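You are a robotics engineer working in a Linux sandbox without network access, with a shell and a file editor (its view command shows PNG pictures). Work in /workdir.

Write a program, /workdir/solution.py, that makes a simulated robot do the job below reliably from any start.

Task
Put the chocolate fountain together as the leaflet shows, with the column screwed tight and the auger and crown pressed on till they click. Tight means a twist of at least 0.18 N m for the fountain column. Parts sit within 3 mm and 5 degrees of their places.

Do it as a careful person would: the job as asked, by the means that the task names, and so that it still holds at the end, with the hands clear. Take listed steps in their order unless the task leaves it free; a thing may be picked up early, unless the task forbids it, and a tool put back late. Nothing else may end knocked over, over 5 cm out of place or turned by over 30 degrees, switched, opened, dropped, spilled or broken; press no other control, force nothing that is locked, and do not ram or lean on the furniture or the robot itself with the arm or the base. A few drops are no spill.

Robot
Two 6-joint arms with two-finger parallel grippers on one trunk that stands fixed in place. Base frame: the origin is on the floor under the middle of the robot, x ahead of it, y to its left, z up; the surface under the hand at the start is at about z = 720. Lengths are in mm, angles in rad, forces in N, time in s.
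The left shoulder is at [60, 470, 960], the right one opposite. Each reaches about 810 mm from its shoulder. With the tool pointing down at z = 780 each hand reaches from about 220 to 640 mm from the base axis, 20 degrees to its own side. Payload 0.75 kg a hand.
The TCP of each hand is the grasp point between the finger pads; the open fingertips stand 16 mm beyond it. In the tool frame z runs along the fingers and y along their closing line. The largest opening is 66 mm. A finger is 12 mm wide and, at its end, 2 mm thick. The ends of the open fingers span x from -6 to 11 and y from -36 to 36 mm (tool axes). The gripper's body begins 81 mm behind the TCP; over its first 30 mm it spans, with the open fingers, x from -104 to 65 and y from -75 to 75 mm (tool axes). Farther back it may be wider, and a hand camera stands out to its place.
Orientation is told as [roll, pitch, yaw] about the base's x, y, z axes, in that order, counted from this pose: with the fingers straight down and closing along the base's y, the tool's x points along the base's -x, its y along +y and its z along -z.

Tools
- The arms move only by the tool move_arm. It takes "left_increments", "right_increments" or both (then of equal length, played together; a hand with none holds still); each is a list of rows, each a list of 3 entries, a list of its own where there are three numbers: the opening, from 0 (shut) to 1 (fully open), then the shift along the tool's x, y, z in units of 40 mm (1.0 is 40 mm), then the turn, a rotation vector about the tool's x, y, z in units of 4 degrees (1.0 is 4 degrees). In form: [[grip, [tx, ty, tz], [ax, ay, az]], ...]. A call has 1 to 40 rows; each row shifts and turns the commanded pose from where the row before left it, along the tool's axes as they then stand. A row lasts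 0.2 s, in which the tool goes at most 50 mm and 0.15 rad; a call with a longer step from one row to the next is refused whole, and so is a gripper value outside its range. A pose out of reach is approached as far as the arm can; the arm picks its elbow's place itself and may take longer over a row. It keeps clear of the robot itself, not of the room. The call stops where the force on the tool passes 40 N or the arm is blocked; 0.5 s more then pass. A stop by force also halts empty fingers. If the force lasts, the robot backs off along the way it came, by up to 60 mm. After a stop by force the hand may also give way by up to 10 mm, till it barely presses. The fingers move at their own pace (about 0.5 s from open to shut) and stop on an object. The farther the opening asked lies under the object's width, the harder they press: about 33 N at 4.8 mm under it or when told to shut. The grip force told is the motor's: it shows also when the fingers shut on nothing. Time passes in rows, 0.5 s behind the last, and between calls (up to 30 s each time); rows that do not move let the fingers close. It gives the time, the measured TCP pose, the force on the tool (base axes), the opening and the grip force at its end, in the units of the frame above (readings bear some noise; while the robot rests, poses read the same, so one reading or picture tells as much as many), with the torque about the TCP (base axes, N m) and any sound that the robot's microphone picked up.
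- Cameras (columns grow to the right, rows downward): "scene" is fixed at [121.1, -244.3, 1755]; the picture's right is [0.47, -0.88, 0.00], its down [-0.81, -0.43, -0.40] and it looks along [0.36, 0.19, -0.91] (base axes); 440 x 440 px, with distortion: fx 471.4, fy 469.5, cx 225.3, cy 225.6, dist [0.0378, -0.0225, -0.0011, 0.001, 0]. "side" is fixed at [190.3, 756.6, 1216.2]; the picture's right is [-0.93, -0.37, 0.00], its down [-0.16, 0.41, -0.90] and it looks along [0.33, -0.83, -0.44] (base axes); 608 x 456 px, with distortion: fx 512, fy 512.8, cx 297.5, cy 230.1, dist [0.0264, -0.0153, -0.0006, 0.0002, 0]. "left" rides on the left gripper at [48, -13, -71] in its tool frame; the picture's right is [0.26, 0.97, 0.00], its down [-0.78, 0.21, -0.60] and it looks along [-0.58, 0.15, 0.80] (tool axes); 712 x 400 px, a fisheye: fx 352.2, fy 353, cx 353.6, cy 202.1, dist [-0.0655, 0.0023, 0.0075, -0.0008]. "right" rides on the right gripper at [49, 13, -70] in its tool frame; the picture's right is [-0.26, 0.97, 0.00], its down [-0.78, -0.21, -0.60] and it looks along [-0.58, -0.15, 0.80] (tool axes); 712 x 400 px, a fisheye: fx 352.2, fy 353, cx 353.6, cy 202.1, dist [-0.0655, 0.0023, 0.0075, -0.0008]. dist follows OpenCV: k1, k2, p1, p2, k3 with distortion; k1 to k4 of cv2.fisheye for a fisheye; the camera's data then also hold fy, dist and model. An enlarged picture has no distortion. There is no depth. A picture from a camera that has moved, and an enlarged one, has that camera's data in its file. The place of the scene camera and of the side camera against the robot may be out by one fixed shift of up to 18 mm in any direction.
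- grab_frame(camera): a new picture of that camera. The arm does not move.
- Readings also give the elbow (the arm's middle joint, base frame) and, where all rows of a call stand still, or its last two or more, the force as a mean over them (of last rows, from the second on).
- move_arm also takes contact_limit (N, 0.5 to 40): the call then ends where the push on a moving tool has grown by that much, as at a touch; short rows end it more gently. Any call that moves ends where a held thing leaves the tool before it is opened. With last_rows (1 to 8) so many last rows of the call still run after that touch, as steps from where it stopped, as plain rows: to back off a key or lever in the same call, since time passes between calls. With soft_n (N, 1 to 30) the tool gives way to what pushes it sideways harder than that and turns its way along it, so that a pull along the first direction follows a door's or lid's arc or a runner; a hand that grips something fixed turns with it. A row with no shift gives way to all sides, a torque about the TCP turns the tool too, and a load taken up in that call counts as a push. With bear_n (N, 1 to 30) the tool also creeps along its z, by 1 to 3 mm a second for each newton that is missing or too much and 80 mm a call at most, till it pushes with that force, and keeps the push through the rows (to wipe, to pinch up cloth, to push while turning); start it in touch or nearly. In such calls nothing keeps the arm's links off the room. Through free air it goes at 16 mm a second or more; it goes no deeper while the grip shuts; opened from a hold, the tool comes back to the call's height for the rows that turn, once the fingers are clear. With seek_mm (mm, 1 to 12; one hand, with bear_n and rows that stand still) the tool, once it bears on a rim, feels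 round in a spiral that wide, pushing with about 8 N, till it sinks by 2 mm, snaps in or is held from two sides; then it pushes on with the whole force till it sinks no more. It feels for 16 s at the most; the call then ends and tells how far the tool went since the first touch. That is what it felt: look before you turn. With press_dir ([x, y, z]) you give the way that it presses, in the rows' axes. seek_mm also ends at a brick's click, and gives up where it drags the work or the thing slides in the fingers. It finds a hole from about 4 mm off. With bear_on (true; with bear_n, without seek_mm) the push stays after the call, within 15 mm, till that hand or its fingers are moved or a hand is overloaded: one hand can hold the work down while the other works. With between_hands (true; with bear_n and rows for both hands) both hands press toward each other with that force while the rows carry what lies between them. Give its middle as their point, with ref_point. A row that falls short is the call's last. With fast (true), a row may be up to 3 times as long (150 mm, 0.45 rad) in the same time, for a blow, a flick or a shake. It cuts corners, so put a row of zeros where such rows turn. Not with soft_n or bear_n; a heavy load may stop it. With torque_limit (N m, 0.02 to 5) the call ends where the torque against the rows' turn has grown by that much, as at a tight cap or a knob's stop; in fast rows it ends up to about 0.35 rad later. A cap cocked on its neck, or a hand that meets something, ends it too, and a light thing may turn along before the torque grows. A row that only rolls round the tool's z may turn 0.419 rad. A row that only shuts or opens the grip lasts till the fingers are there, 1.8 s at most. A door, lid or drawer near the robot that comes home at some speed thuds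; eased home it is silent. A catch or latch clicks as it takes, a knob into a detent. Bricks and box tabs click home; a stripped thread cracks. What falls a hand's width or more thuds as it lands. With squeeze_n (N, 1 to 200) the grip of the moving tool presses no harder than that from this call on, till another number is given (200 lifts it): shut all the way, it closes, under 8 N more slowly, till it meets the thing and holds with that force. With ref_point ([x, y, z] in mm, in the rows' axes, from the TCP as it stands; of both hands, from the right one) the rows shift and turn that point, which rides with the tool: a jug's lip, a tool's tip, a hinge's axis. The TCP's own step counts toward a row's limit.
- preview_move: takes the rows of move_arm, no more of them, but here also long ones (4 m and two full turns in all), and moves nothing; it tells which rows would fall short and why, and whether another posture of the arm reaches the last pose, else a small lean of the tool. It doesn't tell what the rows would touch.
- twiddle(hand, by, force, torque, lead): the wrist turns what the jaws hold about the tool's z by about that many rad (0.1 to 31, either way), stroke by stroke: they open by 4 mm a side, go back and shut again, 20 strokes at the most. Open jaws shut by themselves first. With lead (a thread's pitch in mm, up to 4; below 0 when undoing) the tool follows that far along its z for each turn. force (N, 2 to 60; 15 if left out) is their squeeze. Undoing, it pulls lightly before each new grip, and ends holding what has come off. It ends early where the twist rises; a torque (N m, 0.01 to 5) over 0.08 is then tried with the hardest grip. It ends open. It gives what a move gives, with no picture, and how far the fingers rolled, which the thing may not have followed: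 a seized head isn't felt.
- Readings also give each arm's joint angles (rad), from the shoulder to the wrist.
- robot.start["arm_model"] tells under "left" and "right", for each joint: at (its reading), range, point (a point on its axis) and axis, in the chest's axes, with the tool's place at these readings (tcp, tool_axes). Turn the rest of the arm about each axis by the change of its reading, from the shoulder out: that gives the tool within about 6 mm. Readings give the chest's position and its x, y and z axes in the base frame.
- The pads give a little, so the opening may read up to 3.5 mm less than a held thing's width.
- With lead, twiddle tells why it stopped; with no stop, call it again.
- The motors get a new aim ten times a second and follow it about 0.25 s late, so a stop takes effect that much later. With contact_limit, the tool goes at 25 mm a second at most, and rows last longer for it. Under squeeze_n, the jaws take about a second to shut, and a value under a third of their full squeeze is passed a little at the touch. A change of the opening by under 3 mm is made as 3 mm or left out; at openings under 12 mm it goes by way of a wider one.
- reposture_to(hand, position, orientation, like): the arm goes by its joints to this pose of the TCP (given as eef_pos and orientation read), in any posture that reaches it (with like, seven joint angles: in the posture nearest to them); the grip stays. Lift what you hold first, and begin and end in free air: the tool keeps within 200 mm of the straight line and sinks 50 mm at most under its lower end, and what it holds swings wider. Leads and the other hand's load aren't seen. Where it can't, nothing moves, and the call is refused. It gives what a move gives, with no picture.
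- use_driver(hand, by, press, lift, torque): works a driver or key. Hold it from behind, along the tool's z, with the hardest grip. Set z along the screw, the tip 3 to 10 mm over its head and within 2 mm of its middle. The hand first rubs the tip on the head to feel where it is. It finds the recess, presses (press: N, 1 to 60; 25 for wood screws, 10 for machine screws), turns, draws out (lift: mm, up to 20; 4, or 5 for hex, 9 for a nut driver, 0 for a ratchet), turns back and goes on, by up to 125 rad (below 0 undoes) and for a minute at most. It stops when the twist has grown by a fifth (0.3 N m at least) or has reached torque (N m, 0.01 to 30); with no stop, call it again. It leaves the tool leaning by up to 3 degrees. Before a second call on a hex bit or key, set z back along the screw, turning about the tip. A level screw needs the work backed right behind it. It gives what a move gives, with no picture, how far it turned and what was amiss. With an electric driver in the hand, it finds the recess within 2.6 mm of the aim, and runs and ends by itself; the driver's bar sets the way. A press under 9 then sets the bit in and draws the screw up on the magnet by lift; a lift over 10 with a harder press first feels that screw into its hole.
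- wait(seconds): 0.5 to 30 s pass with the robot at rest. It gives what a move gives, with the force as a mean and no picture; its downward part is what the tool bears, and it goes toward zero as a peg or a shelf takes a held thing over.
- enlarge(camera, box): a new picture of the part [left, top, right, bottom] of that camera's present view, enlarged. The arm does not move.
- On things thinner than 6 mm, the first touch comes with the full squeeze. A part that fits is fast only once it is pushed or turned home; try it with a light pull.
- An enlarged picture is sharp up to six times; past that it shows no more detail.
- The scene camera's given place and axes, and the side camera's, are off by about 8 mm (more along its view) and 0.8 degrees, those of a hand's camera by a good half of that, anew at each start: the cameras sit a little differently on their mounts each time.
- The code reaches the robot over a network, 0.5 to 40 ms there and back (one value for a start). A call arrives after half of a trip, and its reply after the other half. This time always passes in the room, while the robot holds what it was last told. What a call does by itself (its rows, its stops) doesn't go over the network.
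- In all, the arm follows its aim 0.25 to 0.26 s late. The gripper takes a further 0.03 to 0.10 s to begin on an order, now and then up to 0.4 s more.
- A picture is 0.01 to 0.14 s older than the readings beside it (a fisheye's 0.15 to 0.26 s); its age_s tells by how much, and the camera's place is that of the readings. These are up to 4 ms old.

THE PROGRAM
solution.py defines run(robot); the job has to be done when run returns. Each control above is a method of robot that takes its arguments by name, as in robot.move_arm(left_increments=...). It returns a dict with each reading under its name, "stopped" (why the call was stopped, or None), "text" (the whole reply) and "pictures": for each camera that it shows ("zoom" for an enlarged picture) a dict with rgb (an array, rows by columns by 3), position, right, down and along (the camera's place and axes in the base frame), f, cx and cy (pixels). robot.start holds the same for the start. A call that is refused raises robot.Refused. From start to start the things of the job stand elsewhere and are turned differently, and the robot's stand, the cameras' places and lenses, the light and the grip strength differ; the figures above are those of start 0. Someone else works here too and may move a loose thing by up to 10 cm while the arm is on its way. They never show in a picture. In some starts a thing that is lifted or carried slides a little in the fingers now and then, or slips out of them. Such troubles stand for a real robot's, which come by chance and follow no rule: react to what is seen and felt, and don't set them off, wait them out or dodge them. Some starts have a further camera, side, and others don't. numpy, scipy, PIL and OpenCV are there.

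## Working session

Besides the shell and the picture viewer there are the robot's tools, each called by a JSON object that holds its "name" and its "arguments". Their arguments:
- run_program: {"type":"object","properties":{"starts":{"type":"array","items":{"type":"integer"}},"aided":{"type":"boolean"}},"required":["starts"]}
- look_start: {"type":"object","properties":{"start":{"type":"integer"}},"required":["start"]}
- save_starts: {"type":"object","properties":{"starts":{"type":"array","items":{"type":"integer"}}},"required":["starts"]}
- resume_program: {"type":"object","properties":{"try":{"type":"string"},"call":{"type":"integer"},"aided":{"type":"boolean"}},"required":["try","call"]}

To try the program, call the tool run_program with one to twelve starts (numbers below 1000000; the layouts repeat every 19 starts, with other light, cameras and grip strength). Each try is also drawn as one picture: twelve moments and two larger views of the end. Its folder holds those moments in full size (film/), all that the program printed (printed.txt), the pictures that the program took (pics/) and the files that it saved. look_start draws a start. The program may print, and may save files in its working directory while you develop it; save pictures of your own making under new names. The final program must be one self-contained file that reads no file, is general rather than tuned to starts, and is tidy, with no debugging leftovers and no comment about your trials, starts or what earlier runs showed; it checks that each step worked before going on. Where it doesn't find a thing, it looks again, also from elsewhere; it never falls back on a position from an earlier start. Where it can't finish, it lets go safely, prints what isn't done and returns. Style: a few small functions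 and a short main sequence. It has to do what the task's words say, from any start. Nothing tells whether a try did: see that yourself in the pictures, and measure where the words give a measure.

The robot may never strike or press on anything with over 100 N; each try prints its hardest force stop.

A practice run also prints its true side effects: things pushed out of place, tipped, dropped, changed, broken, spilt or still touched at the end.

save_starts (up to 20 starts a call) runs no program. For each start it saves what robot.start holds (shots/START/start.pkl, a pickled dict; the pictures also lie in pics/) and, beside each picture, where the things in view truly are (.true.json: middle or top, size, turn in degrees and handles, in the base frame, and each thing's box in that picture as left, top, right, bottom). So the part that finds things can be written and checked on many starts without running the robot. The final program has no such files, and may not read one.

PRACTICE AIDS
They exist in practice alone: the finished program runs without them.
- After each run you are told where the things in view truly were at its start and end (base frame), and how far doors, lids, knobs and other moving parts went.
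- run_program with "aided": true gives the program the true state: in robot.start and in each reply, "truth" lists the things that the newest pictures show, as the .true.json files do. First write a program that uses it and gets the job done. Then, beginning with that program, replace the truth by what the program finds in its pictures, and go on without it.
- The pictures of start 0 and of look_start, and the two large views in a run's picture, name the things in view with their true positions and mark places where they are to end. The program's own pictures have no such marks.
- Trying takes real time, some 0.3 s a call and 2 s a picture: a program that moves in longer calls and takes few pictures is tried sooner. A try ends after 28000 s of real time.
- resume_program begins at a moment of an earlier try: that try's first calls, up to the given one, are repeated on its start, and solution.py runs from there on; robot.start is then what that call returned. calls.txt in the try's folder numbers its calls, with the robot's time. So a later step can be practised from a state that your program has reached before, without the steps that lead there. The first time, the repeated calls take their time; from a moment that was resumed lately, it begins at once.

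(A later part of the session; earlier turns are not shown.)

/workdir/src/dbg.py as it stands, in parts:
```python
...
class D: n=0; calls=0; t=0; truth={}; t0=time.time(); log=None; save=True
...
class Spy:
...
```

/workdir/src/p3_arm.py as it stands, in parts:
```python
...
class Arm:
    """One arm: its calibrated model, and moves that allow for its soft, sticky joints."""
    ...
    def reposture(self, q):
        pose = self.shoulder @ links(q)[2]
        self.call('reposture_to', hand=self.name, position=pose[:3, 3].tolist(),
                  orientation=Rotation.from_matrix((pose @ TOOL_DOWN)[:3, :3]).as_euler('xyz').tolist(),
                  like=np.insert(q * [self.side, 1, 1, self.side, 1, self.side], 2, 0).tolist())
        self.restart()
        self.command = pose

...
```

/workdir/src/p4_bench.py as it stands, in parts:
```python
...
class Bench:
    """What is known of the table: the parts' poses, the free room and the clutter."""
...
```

```bash
cd /workdir && cat src/p3_arm.py src/p4_bench.py
```

```text
# ---------------------------------------------------------------- the arms

UPPER_ARM, FOREARM, HAND, CRANK = 305.86, 300.0, 199.75, .196
TOOL_DOWN = turn(y=np.pi)
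FULL_OPENING = 66.0
STIFFNESS = np.array([250, 250, 280, 80, 150, 20]) * 1e3          # N mm per rad
# How far the arm's foot (3 shifts, 2 tilts), its 6 joint zeros and its camera's mount may be out.
ARM_DOUBT = np.r_[5, 5, 5, np.array([.5, .5, 1.5, .6, .8, 3, 2, 3]) * DEG, 4, 4, 7, [.4 * DEG] * 3]


def links(q):
    """Elbow, wrist and tool pose, from the shoulder, for the joint angles q."""
    waist, shoulder, elbow, roll, bend, spin = np.moveaxis(np.asarray(q, float), -1, 0)
    at_elbow = turn(z=waist) @ turn(y=shoulder + CRANK) @ shift(z=UPPER_ARM)
    at_wrist = at_elbow @ turn(y=elbow - CRANK) @ shift(z=FOREARM)
    tool = at_wrist @ turn(z=roll) @ turn(y=bend) @ turn(z=spin) @ shift(z=HAND)
    return at_elbow[..., :3, 3], at_wrist[..., :3, 3], tool


def joint_angles(tool):
    """The inverse of links(); a pose out of reach gives the stretched arm."""
    x, y, z = np.moveaxis(tool[..., :3, 3] - HAND * tool[..., :3, 2], -1, 0)
    fold = np.arccos(np.clip((x * x + y * y + z * z - UPPER_ARM ** 2 - FOREARM ** 2)
                             / (2 * UPPER_ARM * FOREARM), -1, 1))
    waist = np.arctan2(y, x)
    upper = np.arctan2(np.hypot(x, y), z) - np.arctan2(FOREARM * np.sin(fold), UPPER_ARM + FOREARM * np.cos(fold))
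    m = turn(y=-upper - fold) @ turn(z=-waist) @ tool
    return vector(waist, upper - CRANK, fold + CRANK, np.arctan2(m[..., 1, 2], m[..., 0, 2]),
                  lean(m), np.arctan2(m[..., 2, 1], -m[..., 2, 0]))


def strain(q):
    """How awkward a posture is: near 0 at ease, infinite at a joint's limit or a singularity."""
    low, high = [-1.7, -1.2, .42, -2.2, .22, -2.75], [1.7, 1.14, 2.85, 2.2, 2.1, 2.75]
    room = np.minimum(q - low, high - q) / [.2, .15, .4, 1.2, .4, .6]
    cost = (np.clip(1 - room, 0, None) ** 2).sum(-1) + .1 * q[..., 3] ** 2 + .03 * q[..., 5] ** 2
    return np.where((room > 0).all(-1), cost, np.inf)


def jacobian(q, point=(0, 0, 0)):
    """How a point of the tool moves with each joint, as 6 rows."""
    places = apply(links(q + 1e-4 * np.eye(7, 6))[2], np.array([point], float))[:, 0]
    return (places[:6] - places[6]) / 1e-4


def play_limits(q):
    """How far each joint rests past its command after turning forward, and after turning back."""
    reach = abs(jacobian(q)[1, 2]) / 1e3
    return (np.array([-3, 8 * reach, -2, -3, -4, -3]) / 1e3,
            np.array([3, 48 * reach, 15, 3, 6, 3]) / 1e3)


def between(a, b, pace):
    """Postures from a to b, a left out, in which the tool goes at most pace mm at a time."""
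    tools = links(np.linspace(a, b, 21))[2]
    steps = inv(tools[:-1]) @ tools[1:]
    longest = max(norm(steps[:, :3, 3], axis=1).max(),
                  300 * Rotation.from_matrix(steps[:, :3, :3]).magnitude().max())
    return list(np.linspace(a, b, 2 + int(20 * longest / pace))[1:])


class Arm:
    """One arm: its calibrated model, and moves that allow for its soft, sticky joints."""

    def __init__(self, robot, name):
        self.robot, self.name, self.reading = robot, name, robot.start
        self.side = 1 if name == 'right' else -1
        self.shoulder = shift(*np.add(robot.start['chest position'], robot.start['arm_model'][name]['point'][1]))
        self.mount = inv(self.read_pose()) @ camera_pose(robot.start['pictures'][name])
        self.error, self.doubt, self.calibrated = 0 * ARM_DOUBT, np.diag(ARM_DOUBT ** 2), False
        self.grip, self.sounds = 1.0, ''
        self.rest = np.array([-1.2 * self.side, -.4, 1.8, 0, 1.6, 0])
        self.restart()

    def read_pose(self):
        pose = shift(*self.reading[self.name + '_eef_pos'])
        pose[:3, :3] = Rotation.from_euler('xyz', self.reading[self.name + '_orientation']).as_matrix()
        return pose @ TOOL_DOWN

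    @property
    def q(self):
        return np.delete(self.reading[self.name + '_joint angles'], 2) * [self.side, 1, 1, self.side, 1, self.side]

    @property
    def opening(self):
        return self.reading[self.name + '_opening']

    def foot(self, error):
        return self.shoulder @ twist(error[..., :6] * [1, 1, 1, 1, 1, 0])

    def tool(self, q=None, error=None):
        """Where the tool truly is, now or at the joint readings q."""
        q, error = self.q if q is None else q, self.error if error is None else error
        return self.foot(error) @ links(q + error[..., 5:11])[2]

    def eye(self, error=None):
        """The hand camera's true pose in the tool frame."""
        return twist((self.error if error is None else error)[..., 11:17]) @ self.mount

    def solve(self, tool):
        """The joint readings at which the tool truly has this pose."""
        return joint_angles(inv(self.foot(self.error)) @ tool) - self.error[5:11]

    def restart(self):
        """Take up from a command that equals the measured pose."""
        self.command, self.aim = self.read_pose(), self.q
        self.lag, self.trim = np.zeros(6), np.zeros(6)

    def call(self, control, **arguments):
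        self.reading = getattr(self.robot, control)(**arguments)
        self.sounds += ' '.join(str(value) for key, value in self.reading.items() if 'sound' in key)
        return self.reading

    def reposture(self, q):
        pose = self.shoulder @ links(q)[2]
        self.call('reposture_to', hand=self.name, position=pose[:3, 3].tolist(),
                  orientation=Rotation.from_matrix((pose @ TOOL_DOWN)[:3, :3]).as_euler('xyz').tolist(),
                  like=np.insert(q * [self.side, 1, 1, self.side, 1, self.side], 2, 0).tolist())
        self.restart()
        self.command = pose

    def send(self, postures, **options):
        """Command these postures, one a row."""
        rows = []
        for pose in self.shoulder @ links(postures)[2]:
            step = inv(self.command) @ pose
            x = np.r_[step[:3, 3], Rotation.from_matrix(step[:3, :3]).as_rotvec()]
            x /= max(1, norm(x[:3]) / 49, norm(x[3:]) / .148)
            rows.append([self.grip, (x[:3] / 40).tolist(), (x[3:] / (4 * DEG)).tolist()])
            self.command = self.command @ twist(x)
        for first in range(0, len(rows), 40):
            self.call('move_arm', **{self.name + '_increments': rows[first:first + 40]}, **options)
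            if self.reading['stopped']:
                self.restart()
                raise Mishap(self.reading['stopped'])

    def follow(self, waypoints, pace=30):
        """Go through these postures, leading each joint by its play."""
        commands = []
        for waypoint in waypoints:
            for q in between(self.aim, waypoint, pace):
                self.lag = np.clip(self.lag - 12 * (q - self.aim), *play_limits(q))
                self.aim = q
                commands.append(q - self.lag + self.trim)
        self.send(commands + commands[-1:])

    def settle(self, goal, point=(0, 0, 0), within=1.0):
        """Bring a point of the tool to its place at the posture goal, as nearly as the joints allow."""
        for _ in range(8):
            miss = goal - self.q
            if norm(miss @ jacobian(goal, point)) < within and abs(miss).max() < .012:
                return
            self.trim = np.clip(self.trim + .6 * (self.aim - self.q), -.03, .03)
            self.aim = self.q
            self.follow([goal], 5)

    def set_opening(self, width, **options):
        self.grip = float(np.clip(width / FULL_OPENING, 0, 1))
        self.call('move_arm', **{self.name + '_increments': [[self.grip, [0, 0, 0], [0, 0, 0]]] * 3}, **options)

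    def picture(self, points):
        """A picture, with the arm at rest, of these points of the tool frame; the fingers are left out."""
        self.call('wait', seconds=.5)
        picture = Picture(self.robot, self.name, apply(inv(self.eye()), points))
        self.cover_fingers(picture)
        return picture

    def cover_fingers(self, picture):
        for side in (1, -1):
            picture.cover(apply(inv(self.eye()), Fingers(self.opening).hull(side)))

    def bulk(self, q, opening):
        """Centres and radii of balls that stand for the forearm and hand at the postures q."""
        half = opening / 2
        balls = [(x, side * (half + y), z, r) for side in (1, -1) for x, y, z, r in
                 [(3, 4, 10, 5), (3, 8, 0, 9), (-6, 12, -16, 11), (10, 12, -16, 11), (-15, 18, -38, 15),
                  (16, 18, -38, 15), (0, 18, -62, 20)]]
        balls += [(0, y, -90, 26) for y in (-56, -20, 20, 56)]
        balls += [(52, 13 * self.side, -77, 17), (-92, 0, -122, 29), (-55, 0, -132, 20), (0, 0, -130, 36),
                  (0, 0, -170, 36)]
        balls = np.array(balls, float)
        elbow, wrist, tool = links(q + self.error[5:11])
        forearm = np.stack([wrist + share * (elbow - wrist) for share in (0, .15, .3, .5)], -2)
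        centres = np.concatenate([apply(tool, balls[:, :3]), forearm], -2)
        return apply(self.foot(self.error), centres), np.r_[balls[:, 3], 38, 38, 38, 32]
# ---------------------------------------------------------------- the table and what is on it

WHOLE_VIEW = np.array([[-9, -9, 1], [9, 9, 1]], float)
LANDMARKS = ('base', 'basin', 'large tier', 'middle tier', 'small tier')
PEG_BLOCK = Shape('table', [(0, -14, ''), (40, -14, ''), (40, 0, '*'), (0, 0, '')])
# The ways a part can rest: the lean of its axis in degrees, and the height of what bears it.
RESTING = {'auger': [(0, 14), (90, 0)], 'column': [(96.1, 0), (0, 0)]}


def resting(name, degrees, raised=0):
    """The pose of a part that rests on the table with its middle over the origin."""
    shape, angle = SHAPES[name], degrees * DEG
    lowest = (shape.corners @ [-np.sin(angle), np.cos(angle)]).min()
    return shift(-np.sin(angle) * shape.height / 2, 0, TABLE + raised - lowest) @ turn(y=angle)


def grid(xs, ys):
    return np.stack(np.meshgrid(xs, ys, indexing='ij'), -1)


def surface(shape):
    """Points all over a part, about 6 mm apart."""
    rings = np.vstack([np.linspace(a, b, 1 + int(norm(b - a) / 6), endpoint=False)
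                       for a, b in zip(shape.corners, np.roll(shape.corners, -1, 0))])
    return np.vstack([circle(r, z, around(1 + int(r))) for r, z in rings])


class Bench:
    """What is known of the table: the parts' poses, the free room and the clutter."""
    CELLS = grid(np.arange(180., 900, 5), np.arange(-800., 800, 5))

    def __init__(self, robot):
        self.robot, self.poses, self.levelled = robot, {}, False
        self.camera = camera_pose(robot.start['pictures']['scene'])

    def guesses(self, overview, name):
        """Likely poses of a part in the overview, the likeliest first."""
        shape, view, found = SHAPES[name], inv(self.camera), []
        tint, grain = overview.colour(shape.colour), overview.smoothed(.7)
        near_tint = cv2.blur(tint, (1 + int(shape.radius * overview.focal / 500),) * 2)
        patch = grid(np.arange(0, 100, 2.5), np.arange(0, 100, 2.5)).reshape(-1, 2)
        for degrees, raised in RESTING.get(name, [(0, 0)]):
            rest = resting(name, degrees, raised)
            for corner in self.CELLS[::20, ::20].reshape(-1, 2):
                spots = shift(*(corner + patch).T)
                middles = overview.project(shape.middle(view @ spots @ rest))
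                spots = spots[sample(near_tint, middles[None])[0] > (.1 if name == 'base' else .35)]
                if degrees % 180:
                    spots = spots[::3]
                for heading in around(36 if degrees % 180 else 1) if len(spots) else ():
                    poses = spots @ turn(z=heading) @ rest
                    points, tangents = shape.outline(inv(view @ poses[len(poses) // 2])[:3, 3])
                    stride = 1 + len(points) // 90
                    score = (overview.agreement(grain, view @ poses, points[::stride], tangents[::stride]).mean(1)
                             * sample(tint, overview.project(apply(view @ poses, shape.skin))).mean(1))
                    found.append((score.max(), poses[score.argmax()]))
        kept = []
        for _, pose in sorted(found, key=lambda item: -item[0]):
            if len(kept) < 6 and all(norm(shape.middle(pose) - shape.middle(other)) > 25 for other in kept):
                kept.append(pose)
        return kept

    def confirm(self, name, guess):
        """Look closely at a guess; note the part's pose if it is there."""
        shape = SHAPES[name]
        picture = Picture(self.robot, 'scene', cage(shape, inv(self.camera) @ guess, 22))
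        slack = 3 if self.levelled else 15
        sight = self.sight_line(shape.middle(guess))
        pose, match = fit_pose(picture, inv(sight) @ self.camera, [(shape, np.eye(4))], inv(sight) @ guess,
                               np.zeros(3), [4, 4, slack, .02, .02, .1 if lean(guess) > .5 else .02])
        skin = picture.project(apply(inv(self.camera) @ sight @ pose, shape.skin))
        if match < .55 or sample(picture.colour(shape.colour), skin[None]).mean() < .6:
            return False
        self.poses[name] = sight @ pose
        return True

    def sight_line(self, point):
        """A frame at the point whose z axis points at the scene camera."""
        toward = unit(self.camera[:3, 3] - point)
        return twist(np.r_[point, unit(np.cross([0, 0, 1], toward)) * np.arccos(toward[2])])

    def survey(self, names):
        """Find these parts with the scene camera. Gives the names of those not found."""
        overview, missing = Picture(self.robot, 'scene', WHOLE_VIEW), []
        for name in names:
            if name in self.poses and self.confirm(name, self.poses.pop(name)):
                continue
            if not any(self.confirm(name, guess) for guess in self.guesses(overview, name)):
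                missing.append(name)
        if not self.levelled and len(set(LANDMARKS) & set(self.poses)) >= 3:
            self.level()
        self.map_clutter(overview)
        return missing

    def level(self):
        """Correct the scene camera's pose so that the upright parts stand on a level table."""
        rows, wanted = [], []
        for pose in (self.poses[name] for name in LANDMARKS if name in self.poses):
            x, y, z = pose[:3, 3]
            rows += [[1, y, 500 - x], [0, 0, 300], [0, -300, 0]]
            wanted += [TABLE - z, -300 * pose[0, 2], -300 * pose[1, 2]]
        rise, about_x, about_y = np.linalg.lstsq(np.array(rows), np.array(wanted), rcond=None)[0]
        change = nudged(np.eye(4), [0, 0, rise, about_x, about_y, 0], np.array([500, 0, TABLE]))
        self.camera, self.levelled = change @ self.camera, True
        self.poses = {name: self.bedded(name, change @ pose) for name, pose in self.poses.items()}

    def bedded(self, name, pose):
        """The nearest resting pose that looks the same from the scene camera."""
        shape, eye = SHAPES[name], self.camera[:3, 3]
        way = min(RESTING.get(name, [(0, 0)]), key=lambda way: abs(way[0] * DEG - lean(pose)))
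        rest, ray = resting(name, *way), shape.middle(pose) - eye
        spot = eye + ray * (shape.middle(rest)[2] - eye[2]) / ray[2]
        return shift(*spot[:2]) @ turn(z=np.arctan2(pose[1, 2], pose[0, 2]) if way[0] else 0) @ rest

    def map_clutter(self, overview):
        """Tell bare table from the floor and from other things, which count as 100 mm high."""
        def disc(mm):
            return cv2.getStructuringElement(cv2.MORPH_ELLIPSE, (mm // 5 * 2 + 1,) * 2)

        rgb, bare, view = np.float32(overview.rgb), overview.colour('table'), inv(self.camera)
        light = np.median(rgb[bare > 0, 0])
        for name, pose in self.poses.items():
            overview.cover(apply(view, self.cloud([name])))
        pixels = overview.project(apply(view, vector(*np.moveaxis(self.CELLS, -1, 0), TABLE)))
        red, _, blue = np.moveaxis(sample(rgb, pixels), -1, 0)
        other = sample(overview.open * (1 - bare), pixels) > .5
        floor = cv2.dilate(cv2.erode(np.uint8(other & (red < .45 * light)), disc(15)), disc(25)) > 0
        marks = other & ~floor & ((red < .75 * light) | (blue > red))
        clutter = cv2.morphologyEx(np.uint8(other & ~floor) & cv2.dilate(np.uint8(marks), disc(25)),
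                                   cv2.MORPH_OPEN, disc(5)) > 0
        self.bare = 5 * cv2.distanceTransform(np.uint8(~floor & ~clutter), cv2.DIST_L2, 5)
        spots = self.CELLS[::2, ::2][clutter[::2, ::2]]
        self.clutter = cKDTree(np.vstack([vector(*spots.T, TABLE + z) for z in range(20, 101, 20)] + [[0, 0, 0]]))

    def cloud(self, names):
        """Points all over these parts, with the drying peg under an upright auger."""
        clouds = [apply(self.poses[name], surface(SHAPES[name])) for name in names]
        if 'auger' in names and abs(self.poses['auger'][2, 3] - TABLE - 14) < 8 and lean(self.poses['auger']) < .5:
            clouds.append(apply(self.poses['auger'], surface(PEG_BLOCK)))
        return np.vstack(clouds or [[0, 0, 0]])

    def obstacles(self, *but):
        return cKDTree(self.cloud([name for name in self.poses if name not in but]))


def clearance(tree, centres, radii, floor=-np.inf):
    """For each posture, the least room (up to about 60 mm) between its balls and the points or floor."""
    distance = np.minimum(tree.query(centres, distance_upper_bound=100)[0], 100)
    return (np.minimum(distance, centres[..., 2] - floor) - radii).min(-1)


def route(bench, arm, goal, load=None, margin=20):
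    """Postures that lead to the goal over whatever is in the way, as low as that allows.
    The load is (name, pose in the tool frame) of the part in the hand."""
    tree, best = bench.obstacles(*(load or ())[:1]), (-np.inf, None)
    ends = arm.tool(np.array([arm.aim, goal]))
    for level in np.arange(ends[:, 2, 3].min(), 1150, 30):
        high = arm.solve(shift(z=np.clip(level - ends[:, 2, 3], 0, None)) @ ends)
        folded = np.clip(.45 - high[:, 2:3], 0, None) * [0, -.5, 1, 0, -.5, 0]
        stops = [arm.aim, *np.clip(high + folded, [-3, -3, 0, -3, .22, -2.9], [3, 3, 3, 3, 2.15, 2.9]), goal]
        path = np.array([arm.aim] + [q for a, b in zip(stops, stops[1:]) for q in between(a, b, 15)])
        room, tools = clearance(tree, *arm.bulk(path, arm.opening), TABLE), arm.tool(path)
        if load:
            room = np.minimum(room, clearance(tree, apply(tools @ load[1], surface(SHAPES[load[0]])[::5]), 0, TABLE))
        away = norm(tools[:, None, :3, 3] - ends[:, :3, 3], axis=2)
        spare = (room - np.minimum(margin, (room[[0, -1]] - 2 + .2 * away).min(1))).min()
        cluttered = clearance(bench.clutter, *arm.bulk(path, arm.opening))
        spare = min(spare, cluttered.min() - min(0, cluttered[0] - 10, cluttered[-1] - 10))
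        if spare >= 0:
            return stops[1:]
        best = max(best, (spare, stops[1:]), key=lambda option: option[0])
    if best[0] < -margin:
        raise Mishap(f'no free way for the {arm.name} arm')
    return best[1]


def travel(bench, arm, goal, load=None):
    arm.trim = arm.trim / 2
    arm.follow(route(bench, arm, goal, load), 25 if load else 38)


# ---------------------------------------------------------------- calibration

def viewpoints(bench, arm):
    """Safe postures from which the hand camera sees several parts, each unlike those before it."""
    q = np.random.default_rng(0).uniform([-1.3, -.3, .8, -.7, .5, -1.6], [1.3, .9, 2.3, .7, 1.7, 1.6], (30000, 6))
    tools = arm.tool(q)
    middles = np.array([SHAPES[name].middle(bench.poses[name]) for name in LANDMARKS if name in bench.poses])
    x, y, z = np.moveaxis(apply(inv(tools @ arm.eye()), middles), -1, 0)
    seen = ((z < 480) & (abs(x) < .75 * z) & (abs(y) < .6 * z) & ((y < -.3 * z) | (abs(x) < .3 * z))).sum(1)
    safe = (abs(tools[:, 2, 3] - 950) < 90) & (tools[:, 0, 3] > 250) & (lean(tools) > 2.3) & (seen > 0)
    q, seen = q[safe], seen[safe]
    bulk = arm.bulk(q, FULL_OPENING)
    seen *= np.minimum(clearance(bench.obstacles(), *bulk), clearance(bench.clutter, *bulk)) > 50
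    seen *= bulk[0][..., 0].max(1) < middles[:, 0].max() + 100
    q = q[seen >= np.clip(np.sort(seen)[-60], 1, 3)]
    chosen = [q[norm(q - q.mean(0), axis=1).argmin()]]
    while len(chosen) < 12:
        unlike = norm((q[:, None] - chosen) * [2, 2, 1, 1.5, 1.5, .7], axis=2).min(1)
        chosen.append(q[unlike.argmax()])
    return chosen


def learn(arm, picture, scene):
    """Improve the arm's model from one picture; scene(error) gives what should be in it."""
    count = len(arm.error)
    noise = np.diag(np.square([.4, .4, .4, .002, .002, .002]))
    x, spread, match = fit(picture, lambda x: [(shape, twist(x[..., count:]) @ pose) for shape, pose in scene(x)],
                           np.r_[arm.error, np.zeros(6)], block_diag(arm.doubt, noise))
    if match > .55:
        arm.error, arm.doubt = x[:count], spread[:count, :count]
    return match > .55


def calibrate(bench, arm):
    """Find the hand camera's place from the fingers, and the arm's errors from views of the parts."""
    parts = [(SHAPES[name], bench.poses[name]) for name in LANDMARKS if name in bench.poses]
    mounted, views = False, 0
    for q in viewpoints(bench, arm):
        travel(bench, arm, q)
        picture = arm.picture(apply(arm.mount, np.array([[-80., -60, 100], [80, 50, 100]])))
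        if not mounted:
            picture.open[:] = 1
            mounted = learn(arm, picture, lambda x: [(Fingers(arm.opening), inv(arm.eye(x)))])
            arm.cover_fingers(picture)
        if mounted:
            views += learn(arm, picture, lambda x: [(shape, inv(arm.tool(arm.q, x) @ arm.eye(x)) @ pose)
                                                    for shape, pose in parts])
        if views == 6:
            arm.calibrated = True
            return
    arm.error, arm.doubt = 0 * ARM_DOUBT, np.diag(ARM_DOUBT ** 2)
    raise Mishap(f'the {arm.name} arm could not be calibrated')
```

```bash
cd /workdir && cat src/dbg.py src/e5.py t_guess.py dev.py mk
```

```text
# ---- dev hooks
import pickle, time, os, sys
np.set_printoptions(precision=2,suppress=True,linewidth=200)
NAMES={'fountain base':'base','fountain basin':'basin','large fountain tier':'large tier','middle fountain tier':'middle tier','small fountain tier':'small tier','fountain auger':'auger','fountain column':'column','fountain crown':'crown'}
class D: n=0; calls=0; t=0; truth={}; t0=time.time(); log=None; save=True
def log(*a):
    if D.log is None: D.log=open('log.txt','w') if D.save else sys.stdout
    print('[%d %.0fs]'%(D.calls,D.t),*a,file=D.log,flush=True)
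def overlay(pic,things,others=()):
    im=(pic.rgb*(.7+.3*pic.open[...,None])).astype(np.uint8); im[...,2][pic.open<.5]+=50
    for (s,T),e in zip(things,outlines(things,others)):
        for u in pic.project(apply(T,e[0])): cv2.circle(im,tuple(np.round(np.clip(u,-9,9999)*16).astype(int)),20,(0,90,255),-1,cv2.LINE_AA,4)
    return im
_fit=fit
def fit(picture,scene,mean,cov,others=()):
    x,S,m=_fit(picture,scene,mean,cov,others); D.n+=1
    nm='+'.join(next((k for k,v in SHAPES.items() if v is s),'fingers').split()[0] for s,_ in scene(x))
    if D.save: cv2.imwrite('f%03d.jpg'%D.n,overlay(picture,scene(x),others)[:,:,::-1],[1,80])
    else: D.last=overlay(picture,scene(x),others)
    log('  fit',D.n,nm,'m=%.2f'%m,'z=%.1f'%np.sqrt((x-mean)@inv(cov)@(x-mean)),*(((x*[1,1,1,57.3,57.3,57.3]).round(1),'+-',(np.sqrt(np.diag(S))*[1,1,1,57.3,57.3,57.3])[:5].round(1)) if len(x)==6 else ()))
    return x,S,m
class Spy:
    def __init__(s,robot):
        s.r=robot; s.start=robot.start; s.Refused=robot.Refused; s.note(robot.start)
    def note(s,r):
        D.t=r.get('t',D.t)
        for t in r.get('truth',[]):
            if t['name'] in NAMES: D.truth[NAMES[t['name']]]=t
        ex={k:v for k,v in r.items() if not k.startswith(('left_','right_','chest','left joints','right joints','stops so')) and k not in('t','text','pictures','truth','arm_model') and v}
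        if ex: log('  >>',ex)
    def __getattr__(s,n):
        def f(**k):
            D.calls+=1; r=getattr(s.r,n)(**k); s.note(r); return r
        return f
def true(name):
    t=D.truth.get(name); return t and (t['centre'],t['tilt'],t['yaw'])
def run(robot):
    robot=Spy(robot)
    arms=[Arm(robot,'right'),Arm(robot,'left')]; bench=Bench(robot)
    for a in arms: a.reposture(a.rest)
    t0=time.time(); miss=bench.survey(list(SHAPES)); print('missing',miss,'survey s',round(time.time()-t0),'fits',D.n)
    im=np.dstack([np.clip(bench.bare*2,0,255)]*3).astype(np.uint8)
    for p,c in ((bench.clutter.data[:-1],(0,0,255)),(bench.cloud(list(bench.poses)),(0,255,0))):
        ij=((p[:,:2]-[180,-800])/5).round().astype(int); im[ij[:,0].clip(0,143),ij[:,1].clip(0,319)]=c
    cv2.imwrite('map.png',im[::-1,::-1])
    for n,p in bench.poses.items(): log(n,SHAPES[n].middle(p),true(n))
    for a in arms:
        try: calibrate(bench,a)
        except Mishap as e: print(e)
        log(a.name,(a.error/np.where(ARM_DOUBT<1,DEG,1)).round(1)); travel(bench,a,a.rest)
    pickle.dump(({n:SHAPES[n].middle(p) for n,p in bench.poses.items()},D.truth),open('res.pkl','wb'))
    print(round(time.time()-t0))
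for f in ('p1_geometry','p2_vision','p3_arm','p4_bench','dbg'): exec(open(f'src/{f}.py').read())
import json
D.save=False
class R: pass
for s in range(19):
    r=R(); r.start=pickle.load(open(f'shots/{s}/start.pkl','rb')); b=Bench(r)
    d=dict(r.start['pictures']['scene']); K=np.array([[d['f'],0,d['cx']],[0,d['fy'],d['cy']],[0,0,1]]); K2=K.copy(); K2[1,1]=d['f']; d['rgb']=cv2.undistort(d['rgb'],K,d['dist'],None,K2)
    p=Picture.__new__(Picture); p.load(d); out=[]; t0=time.time()
    for t in json.load(open(f'shots/{s}/pics/000_scene.true.json'))['things']:
        if t['name'] in NAMES:
            n=NAMES[t['name']]; g=b.guesses(p,n); e=[norm(SHAPES[n].middle(x)-t['centre']) for x in g]; out.append((n[:6],next((i for i,v in enumerate(e) if v<45),None)))
    print(s,[o for o in out if o[1]!=0],len(out),round(time.time()-t0,1))
exec(open('/workdir/src/kin0.py').read())
from scipy.optimize import least_squares
NAMES={'fountain base':'base','fountain basin':'basin','large fountain tier':'large tier','middle fountain tier':'middle tier','small fountain tier':'small tier','fountain auger':'auger','fountain column':'column','fountain crown':'crown'}
def load_cal(s):
    truth,fixed,pics,Rl,Ll=pickle.load(open(f'/workdir/data/cal{s}.pkl','rb'))
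    for x in fixed+pics: x[-1]['rgb']=cv2.imdecode(x[-1]['rgb'],1)
    return {NAMES[k]:v for k,v in truth.items() if k in NAMES},[(c,NAMES.get(n,n),p) for c,n,p in fixed],pics
def sheet(ims,cols,size=None,path='/workdir/tmp/a.png'):
    if size: ims=[cv2.resize(i,(size,size),interpolation=cv2.INTER_AREA) for i in ims]
    ims=list(ims)
    while len(ims)%cols: ims.append(ims[0]*0)
    cv2.imwrite(path,np.vstack([np.hstack(ims[j:j+cols]) for j in range(0,len(ims),cols)])[:,:,::-1])
#!/bin/bash
cd /workdir; : > solution.py; for f in "$@"; do cat src/$f.py >> solution.py; printf '\n\n' >> solution.py; done; python3 -m py_compile solution.py
```

```bash
cd /workdir && cat > src/e6.py <<'EOF'
def run(robot):
    robot=Spy(robot)
    arms=[Arm(robot,'right'),Arm(robot,'left')]; bench=Bench(robot)
    for a in arms: a.reposture(a.rest)
    r=robot.enlarge(camera='scene',box=[0,0,440,440])
    robot.grab_frame(camera='scene')
    out={'all':r['pictures']['zoom'],'lens':robot.start['pictures']['scene'],'truth':D.truth,'keys':list(arms[0].reading.keys()),'cams':list(robot.start['pictures'])}
    quads=[]
    for box in ([0,0,240,240],[200,0,440,240],[0,200,240,440],[200,200,440,440]):
        quads.append(robot.enlarge(camera='scene',box=box)['pictures']['zoom'])
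    out['quads']=quads
    pickle.dump(out,open('ov.pkl','wb'))
EOF
./mk p1_geometry p2_vision p3_arm p4_bench dbg e6
```

```text
(no output)
```

{"name": "run_program", "arguments": {"starts": [19,20,21,22,23,24,25,26,27,28], "aided": true}}

```text
start 19: the program ran to its end; ended at 6 s after 8 calls; force stops 0; side effects: none; picture: runs/009_start19/film.png
truly, at the start (base frame, mm): fountain base middle [584.0, -121.0, 765.0], turned -145.0 degrees; fountain basin middle [406.0, -358.0, 738.0], turned -167.0 degrees; large fountain tier middle [365.0, -18.0, 735.0], turned 71.0 degrees; middle fountain tier middle [527.0, 70.0, 735.0], turned 89.0 degrees; small fountain tier middle [547.0, 238.0, 735.0], turned -99.0 degrees; fountain auger middle [569.0, -385.0, 790.0], turned 109.0 degrees; fountain column middle [381.0, -203.0, 742.0], turned -178.0 degrees; fountain crown middle [388.0, 295.0, 732.0], turned -71.0 degrees; drying peg middle [569.0, -385.0, 733.0], turned 109.0 degrees
truly, at the end (base frame, mm): fountain base middle [584.0, -121.0, 765.0], turned -145.0 degrees; fountain basin middle [406.0, -358.0, 738.0], turned -167.0 degrees; large fountain tier middle [365.0, -18.0, 735.0], turned 71.0 degrees; middle fountain tier middle [527.0, 70.0, 735.0], turned 89.0 degrees; small fountain tier middle [547.0, 238.0, 735.0], turned -99.0 degrees; fountain auger middle [569.0, -385.0, 790.0], turned 109.0 degrees; fountain column middle [381.0, -203.0, 742.0], turned -178.0 degrees; fountain crown middle [388.0, 295.0, 732.0], turned -71.0 degrees; tub lid middle [410.0, 726.0, 774.0], turned 124.0 degrees; food tub middle [410.0, 726.0, 746.0], turned 124.0 degrees

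start 20: the program ran to its end; ended at 6 s after 8 calls; force stops 0; side effects: none; picture: runs/009_start20/film.png
truly, at the start (base frame, mm): fountain base middle [301.0, -310.0, 765.0], turned -104.0 degrees; fountain basin middle [321.0, -519.0, 738.0], turned -176.0 degrees; large fountain tier middle [447.0, -18.0, 735.0], turned 76.0 degrees; middle fountain tier middle [493.0, -223.0, 735.0], turned -102.0 degrees; small fountain tier middle [571.0, 109.0, 735.0], turned -119.0 degrees; fountain auger middle [574.0, -553.0, 790.0], turned 96.0 degrees; fountain column middle [498.0, -376.0, 742.0], turned 15.0 degrees; fountain crown middle [328.0, -129.0, 732.0], turned -45.0 degrees; wide stock bag middle [480.0, 352.0, 760.0], turned 75.0 degrees
truly, at the end (base frame, mm): fountain base middle [301.0, -310.0, 765.0], turned -104.0 degrees; fountain basin middle [321.0, -519.0, 738.0], turned -176.0 degrees; large fountain tier middle [447.0, -18.0, 735.0], turned 76.0 degrees; middle fountain tier middle [493.0, -223.0, 735.0], turned -102.0 degrees; small fountain tier middle [571.0, 109.0, 735.0], turned -119.0 degrees; fountain auger middle [574.0, -553.0, 790.0], turned 96.0 degrees; fountain column middle [498.0, -376.0, 742.0], turned 15.0 degrees; fountain crown middle [328.0, -129.0, 732.0], turned -45.0 degrees

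start 21: the program ran to its end; ended at 6 s after 8 calls; force stops 0; side effects: none; picture: runs/009_start21/film.png
truly, at the start (base frame, mm): fountain base middle [368.0, 52.0, 765.0], turned 1.0 degrees; fountain basin middle [454.0, -361.0, 738.0], turned 96.0 degrees; large fountain tier middle [391.0, -176.0, 735.0], turned 124.0 degrees; middle fountain tier middle [584.0, 5.0, 735.0], turned 45.0 degrees; small fountain tier middle [585.0, 144.0, 735.0], turned 129.0 degrees; fountain auger middle [658.0, -440.0, 790.0], turned 97.0 degrees; fountain column middle [566.0, -197.0, 742.0], turned -149.0 degrees; fountain crown middle [389.0, 231.0, 732.0], turned 142.0 degrees; wide stock bag middle [396.0, 456.0, 760.0], turned 90.0 degrees
truly, at the end (base frame, mm): fountain base middle [368.0, 52.0, 765.0], turned 1.0 degrees; fountain basin middle [454.0, -361.0, 738.0], turned 96.0 degrees; large fountain tier middle [391.0, -176.0, 735.0], turned 124.0 degrees; middle fountain tier middle [584.0, 5.0, 735.0], turned 45.0 degrees; small fountain tier middle [585.0, 144.0, 735.0], turned 129.0 degrees; fountain auger middle [658.0, -440.0, 790.0], turned 97.0 degrees; fountain column middle [566.0, -197.0, 742.0], turned -149.0 degrees; fountain crown middle [389.0, 231.0, 732.0], turned 142.0 degrees; tub lid middle [331.0, 697.0, 774.0], turned 131.0 degrees; food tub middle [331.0, 697.0, 746.0], turned 131.0 degrees

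start 22: the program ran to its end; ended at 6 s after 8 calls; force stops 0; side effects: none; picture: runs/009_start22/film.png
truly, at the start (base frame, mm): fountain base middle [507.0, 192.0, 765.0], turned -103.0 degrees; fountain basin middle [368.0, 3.0, 738.0], turned -125.0 degrees; large fountain tier middle [359.0, 280.0, 735.0], turned 172.0 degrees; middle fountain tier middle [580.0, 399.0, 735.0], turned -33.0 degrees; small fountain tier middle [640.0, 166.0, 735.0], turned 75.0 degrees; fountain auger middle [571.0, -144.0, 790.0], turned 96.0 degrees; fountain column middle [421.0, -176.0, 742.0], turned -110.0 degrees; fountain crown middle [463.0, 515.0, 732.0], turned 93.0 degrees; drying peg middle [571.0, -144.0, 733.0], turned 96.0 degrees
truly, at the end (base frame, mm): fountain base middle [507.0, 192.0, 765.0], turned -103.0 degrees; fountain basin middle [368.0, 3.0, 738.0], turned -125.0 degrees; large fountain tier middle [359.0, 280.0, 735.0], turned 172.0 degrees; middle fountain tier middle [580.0, 399.0, 735.0], turned -33.0 degrees; small fountain tier middle [640.0, 166.0, 735.0], turned 75.0 degrees; fountain auger middle [571.0, -144.0, 790.0], turned 96.0 degrees; fountain column middle [421.0, -176.0, 742.0], turned -110.0 degrees; fountain crown middle [463.0, 515.0, 732.0], turned 93.0 degrees

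start 23: the program ran to its end; ended at 6 s after 8 calls; force stops 0; side effects: none; picture: runs/009_start23/film.png
truly, at the start (base frame, mm): fountain base middle [677.0, -141.0, 765.0], turned 43.0 degrees; fountain basin middle [525.0, -414.0, 738.0], turned -25.0 degrees; large fountain tier middle [405.0, -46.0, 735.0], turned -153.0 degrees; middle fountain tier middle [563.0, 29.0, 735.0], turned 90.0 degrees; small fountain tier middle [548.0, 188.0, 735.0], turned -2.0 degrees; fountain auger middle [741.0, -439.0, 790.0], turned 82.0 degrees; fountain column middle [499.0, -227.0, 742.0], turned 31.0 degrees; fountain crown middle [377.0, 134.0, 732.0], turned 132.0 degrees; wide stock bag middle [392.0, 410.0, 760.0], turned 95.0 degrees
truly, at the end (base frame, mm): fountain base middle [677.0, -141.0, 765.0], turned 43.0 degrees; fountain basin middle [525.0, -414.0, 738.0], turned -25.0 degrees; large fountain tier middle [405.0, -46.0, 735.0], turned -153.0 degrees; middle fountain tier middle [563.0, 29.0, 735.0], turned 90.0 degrees; small fountain tier middle [548.0, 188.0, 735.0], turned -2.0 degrees; fountain auger middle [741.0, -439.0, 790.0], turned 82.0 degrees; fountain column middle [499.0, -227.0, 742.0], turned 31.0 degrees; fountain crown middle [377.0, 134.0, 732.0], turned 132.0 degrees; tub lid middle [304.0, 643.0, 774.0], turned 137.0 degrees; food tub middle [304.0, 643.0, 746.0], turned 137.0 degrees

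start 24: the program ran to its end; ended at 6 s after 8 calls; force stops 0; side effects: none; picture: runs/009_start24/film.png
truly, at the start (base frame, mm): fountain base middle [558.0, -98.0, 765.0], turned 25.0 degrees; fountain basin middle [362.0, -372.0, 738.0], turned 76.0 degrees; large fountain tier middle [348.0, -54.0, 735.0], turned -146.0 degrees; middle fountain tier middle [518.0, 159.0, 735.0], turned 86.0 degrees; small fountain tier middle [445.0, 278.0, 735.0], turned 15.0 degrees; fountain auger middle [654.0, -309.0, 790.0], turned 75.0 degrees; fountain column middle [611.0, -437.0, 742.0], turned 146.0 degrees; fountain crown middle [346.0, 130.0, 732.0], turned 27.0 degrees
truly, at the end (base frame, mm): fountain base middle [558.0, -98.0, 765.0], turned 25.0 degrees; fountain basin middle [362.0, -372.0, 738.0], turned 76.0 degrees; large fountain tier middle [348.0, -54.0, 735.0], turned -146.0 degrees; middle fountain tier middle [518.0, 159.0, 735.0], turned 86.0 degrees; small fountain tier middle [445.0, 278.0, 735.0], turned 15.0 degrees; fountain auger middle [654.0, -309.0, 790.0], turned 75.0 degrees; fountain column middle [611.0, -437.0, 742.0], turned 146.0 degrees; fountain crown middle [346.0, 130.0, 732.0], turned 27.0 degrees; tub lid middle [411.0, 722.0, 774.0], turned 124.0 degrees

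start 25: the program ran to its end; ended at 6 s after 8 calls; force stops 0; side effects: none; picture: runs/009_start25/film.png
truly, at the start (base frame, mm): fountain base middle [587.0, -95.0, 765.0], turned -65.0 degrees; fountain basin middle [451.0, -341.0, 738.0], turned -179.0 degrees; large fountain tier middle [325.0, -7.0, 735.0], turned -25.0 degrees; middle fountain tier middle [622.0, 88.0, 735.0], turned 175.0 degrees; small fountain tier middle [472.0, 107.0, 735.0], turned 127.0 degrees; fountain auger middle [640.0, -444.0, 790.0], turned 124.0 degrees; fountain column middle [611.0, -297.0, 742.0], turned 63.0 degrees; fountain crown middle [341.0, 215.0, 732.0], turned 122.0 degrees; drying peg middle [640.0, -444.0, 733.0], turned 124.0 degrees
truly, at the end (base frame, mm): fountain base middle [587.0, -95.0, 765.0], turned -65.0 degrees; fountain basin middle [451.0, -341.0, 738.0], turned -179.0 degrees; large fountain tier middle [325.0, -7.0, 735.0], turned -25.0 degrees; middle fountain tier middle [622.0, 88.0, 735.0], turned 175.0 degrees; small fountain tier middle [472.0, 107.0, 735.0], turned 127.0 degrees; fountain auger middle [640.0, -444.0, 790.0], turned 124.0 degrees; fountain column middle [611.0, -297.0, 742.0], turned 63.0 degrees; fountain crown middle [341.0, 215.0, 732.0], turned 122.0 degrees; tub lid middle [309.0, 666.0, 774.0], turned 132.0 degrees; food tub middle [309.0, 666.0, 746.0], turned 132.0 degrees

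start 26: the program ran to its end; ended at 6 s after 8 calls; force stops 0; side effects: none; picture: runs/009_start26/film.png
truly, at the start (base frame, mm): fountain base middle [552.0, -23.0, 765.0], turned -118.0 degrees; fountain basin middle [389.0, -312.0, 738.0], turned -107.0 degrees; large fountain tier middle [573.0, 201.0, 735.0], turned -86.0 degrees; middle fountain tier middle [406.0, 237.0, 735.0], turned -40.0 degrees; small fountain tier middle [345.0, -5.0, 735.0], turned -62.0 degrees; fountain auger middle [591.0, -315.0, 790.0], turned 81.0 degrees; fountain column middle [608.0, -221.0, 742.0], turned -12.0 degrees; fountain crown middle [361.0, 370.0, 732.0], turned 116.0 degrees; drying peg middle [591.0, -315.0, 733.0], turned 81.0 degrees
truly, at the end (base frame, mm): fountain base middle [552.0, -23.0, 765.0], turned -118.0 degrees; fountain basin middle [389.0, -312.0, 738.0], turned -107.0 degrees; large fountain tier middle [573.0, 201.0, 735.0], turned -86.0 degrees; middle fountain tier middle [406.0, 237.0, 735.0], turned -40.0 degrees; small fountain tier middle [345.0, -5.0, 735.0], turned -62.0 degrees; fountain auger middle [591.0, -315.0, 790.0], turned 81.0 degrees; fountain column middle [608.0, -221.0, 742.0], turned -12.0 degrees; fountain crown middle [361.0, 370.0, 732.0], turned 116.0 degrees; tub lid middle [320.0, 799.0, 774.0], turned 130.0 degrees; food tub middle [320.0, 799.0, 746.0], turned 130.0 degrees

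start 27: the program ran to its end; ended at 6 s after 8 calls; force stops 0; side effects: none; picture: runs/009_start27/film.png
truly, at the start (base frame, mm): fountain base middle [384.0, -165.0, 765.0], turned 0.0 degrees; fountain basin middle [373.0, -386.0, 738.0], turned 145.0 degrees; large fountain tier middle [456.0, 58.0, 735.0], turned -180.0 degrees; middle fountain tier middle [585.0, -47.0, 735.0], turned -15.0 degrees; small fountain tier middle [638.0, 123.0, 735.0], turned -53.0 degrees; fountain auger middle [616.0, -439.0, 790.0], turned 91.0 degrees; fountain column middle [619.0, -196.0, 742.0], turned -168.0 degrees; fountain crown middle [450.0, 190.0, 732.0], turned 40.0 degrees; drying peg middle [616.0, -439.0, 733.0], turned 91.0 degrees
truly, at the end (base frame, mm): fountain base middle [384.0, -165.0, 765.0], turned 0.0 degrees; fountain basin middle [373.0, -386.0, 738.0], turned 145.0 degrees; large fountain tier middle [456.0, 58.0, 735.0], turned -180.0 degrees; middle fountain tier middle [585.0, -47.0, 735.0], turned -15.0 degrees; small fountain tier middle [638.0, 123.0, 735.0], turned -53.0 degrees; fountain auger middle [616.0, -439.0, 790.0], turned 91.0 degrees; fountain column middle [619.0, -196.0, 742.0], turned -168.0 degrees; fountain crown middle [450.0, 190.0, 732.0], turned 40.0 degrees; tub lid middle [451.0, 723.0, 774.0], turned 122.0 degrees

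start 28: the program ran to its end; ended at 6 s after 8 calls; force stops 0; side effects: none; picture: runs/009_start28/film.png
truly, at the start (base frame, mm): fountain base middle [611.0, 51.0, 765.0], turned 76.0 degrees; fountain basin middle [378.0, -180.0, 738.0], turned 165.0 degrees; large fountain tier middle [413.0, 159.0, 735.0], turned -171.0 degrees; middle fountain tier middle [627.0, 226.0, 735.0], turned 84.0 degrees; small fountain tier middle [582.0, 353.0, 735.0], turned -35.0 degrees; fountain auger middle [644.0, -169.0, 790.0], turned 131.0 degrees; fountain column middle [546.0, -191.0, 742.0], turned 45.0 degrees; fountain crown middle [403.0, 395.0, 732.0], turned 80.0 degrees
truly, at the end (base frame, mm): fountain base middle [611.0, 51.0, 765.0], turned 76.0 degrees; fountain basin middle [378.0, -180.0, 738.0], turned 165.0 degrees; large fountain tier middle [413.0, 159.0, 735.0], turned -171.0 degrees; middle fountain tier middle [627.0, 226.0, 735.0], turned 84.0 degrees; small fountain tier middle [582.0, 353.0, 735.0], turned -35.0 degrees; fountain auger middle [644.0, -169.0, 790.0], turned 131.0 degrees; fountain column middle [546.0, -191.0, 742.0], turned 45.0 degrees; fountain crown middle [403.0, 395.0, 732.0], turned 80.0 degrees; tub lid middle [373.0, 899.0, 774.0], turned 129.0 degrees
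```

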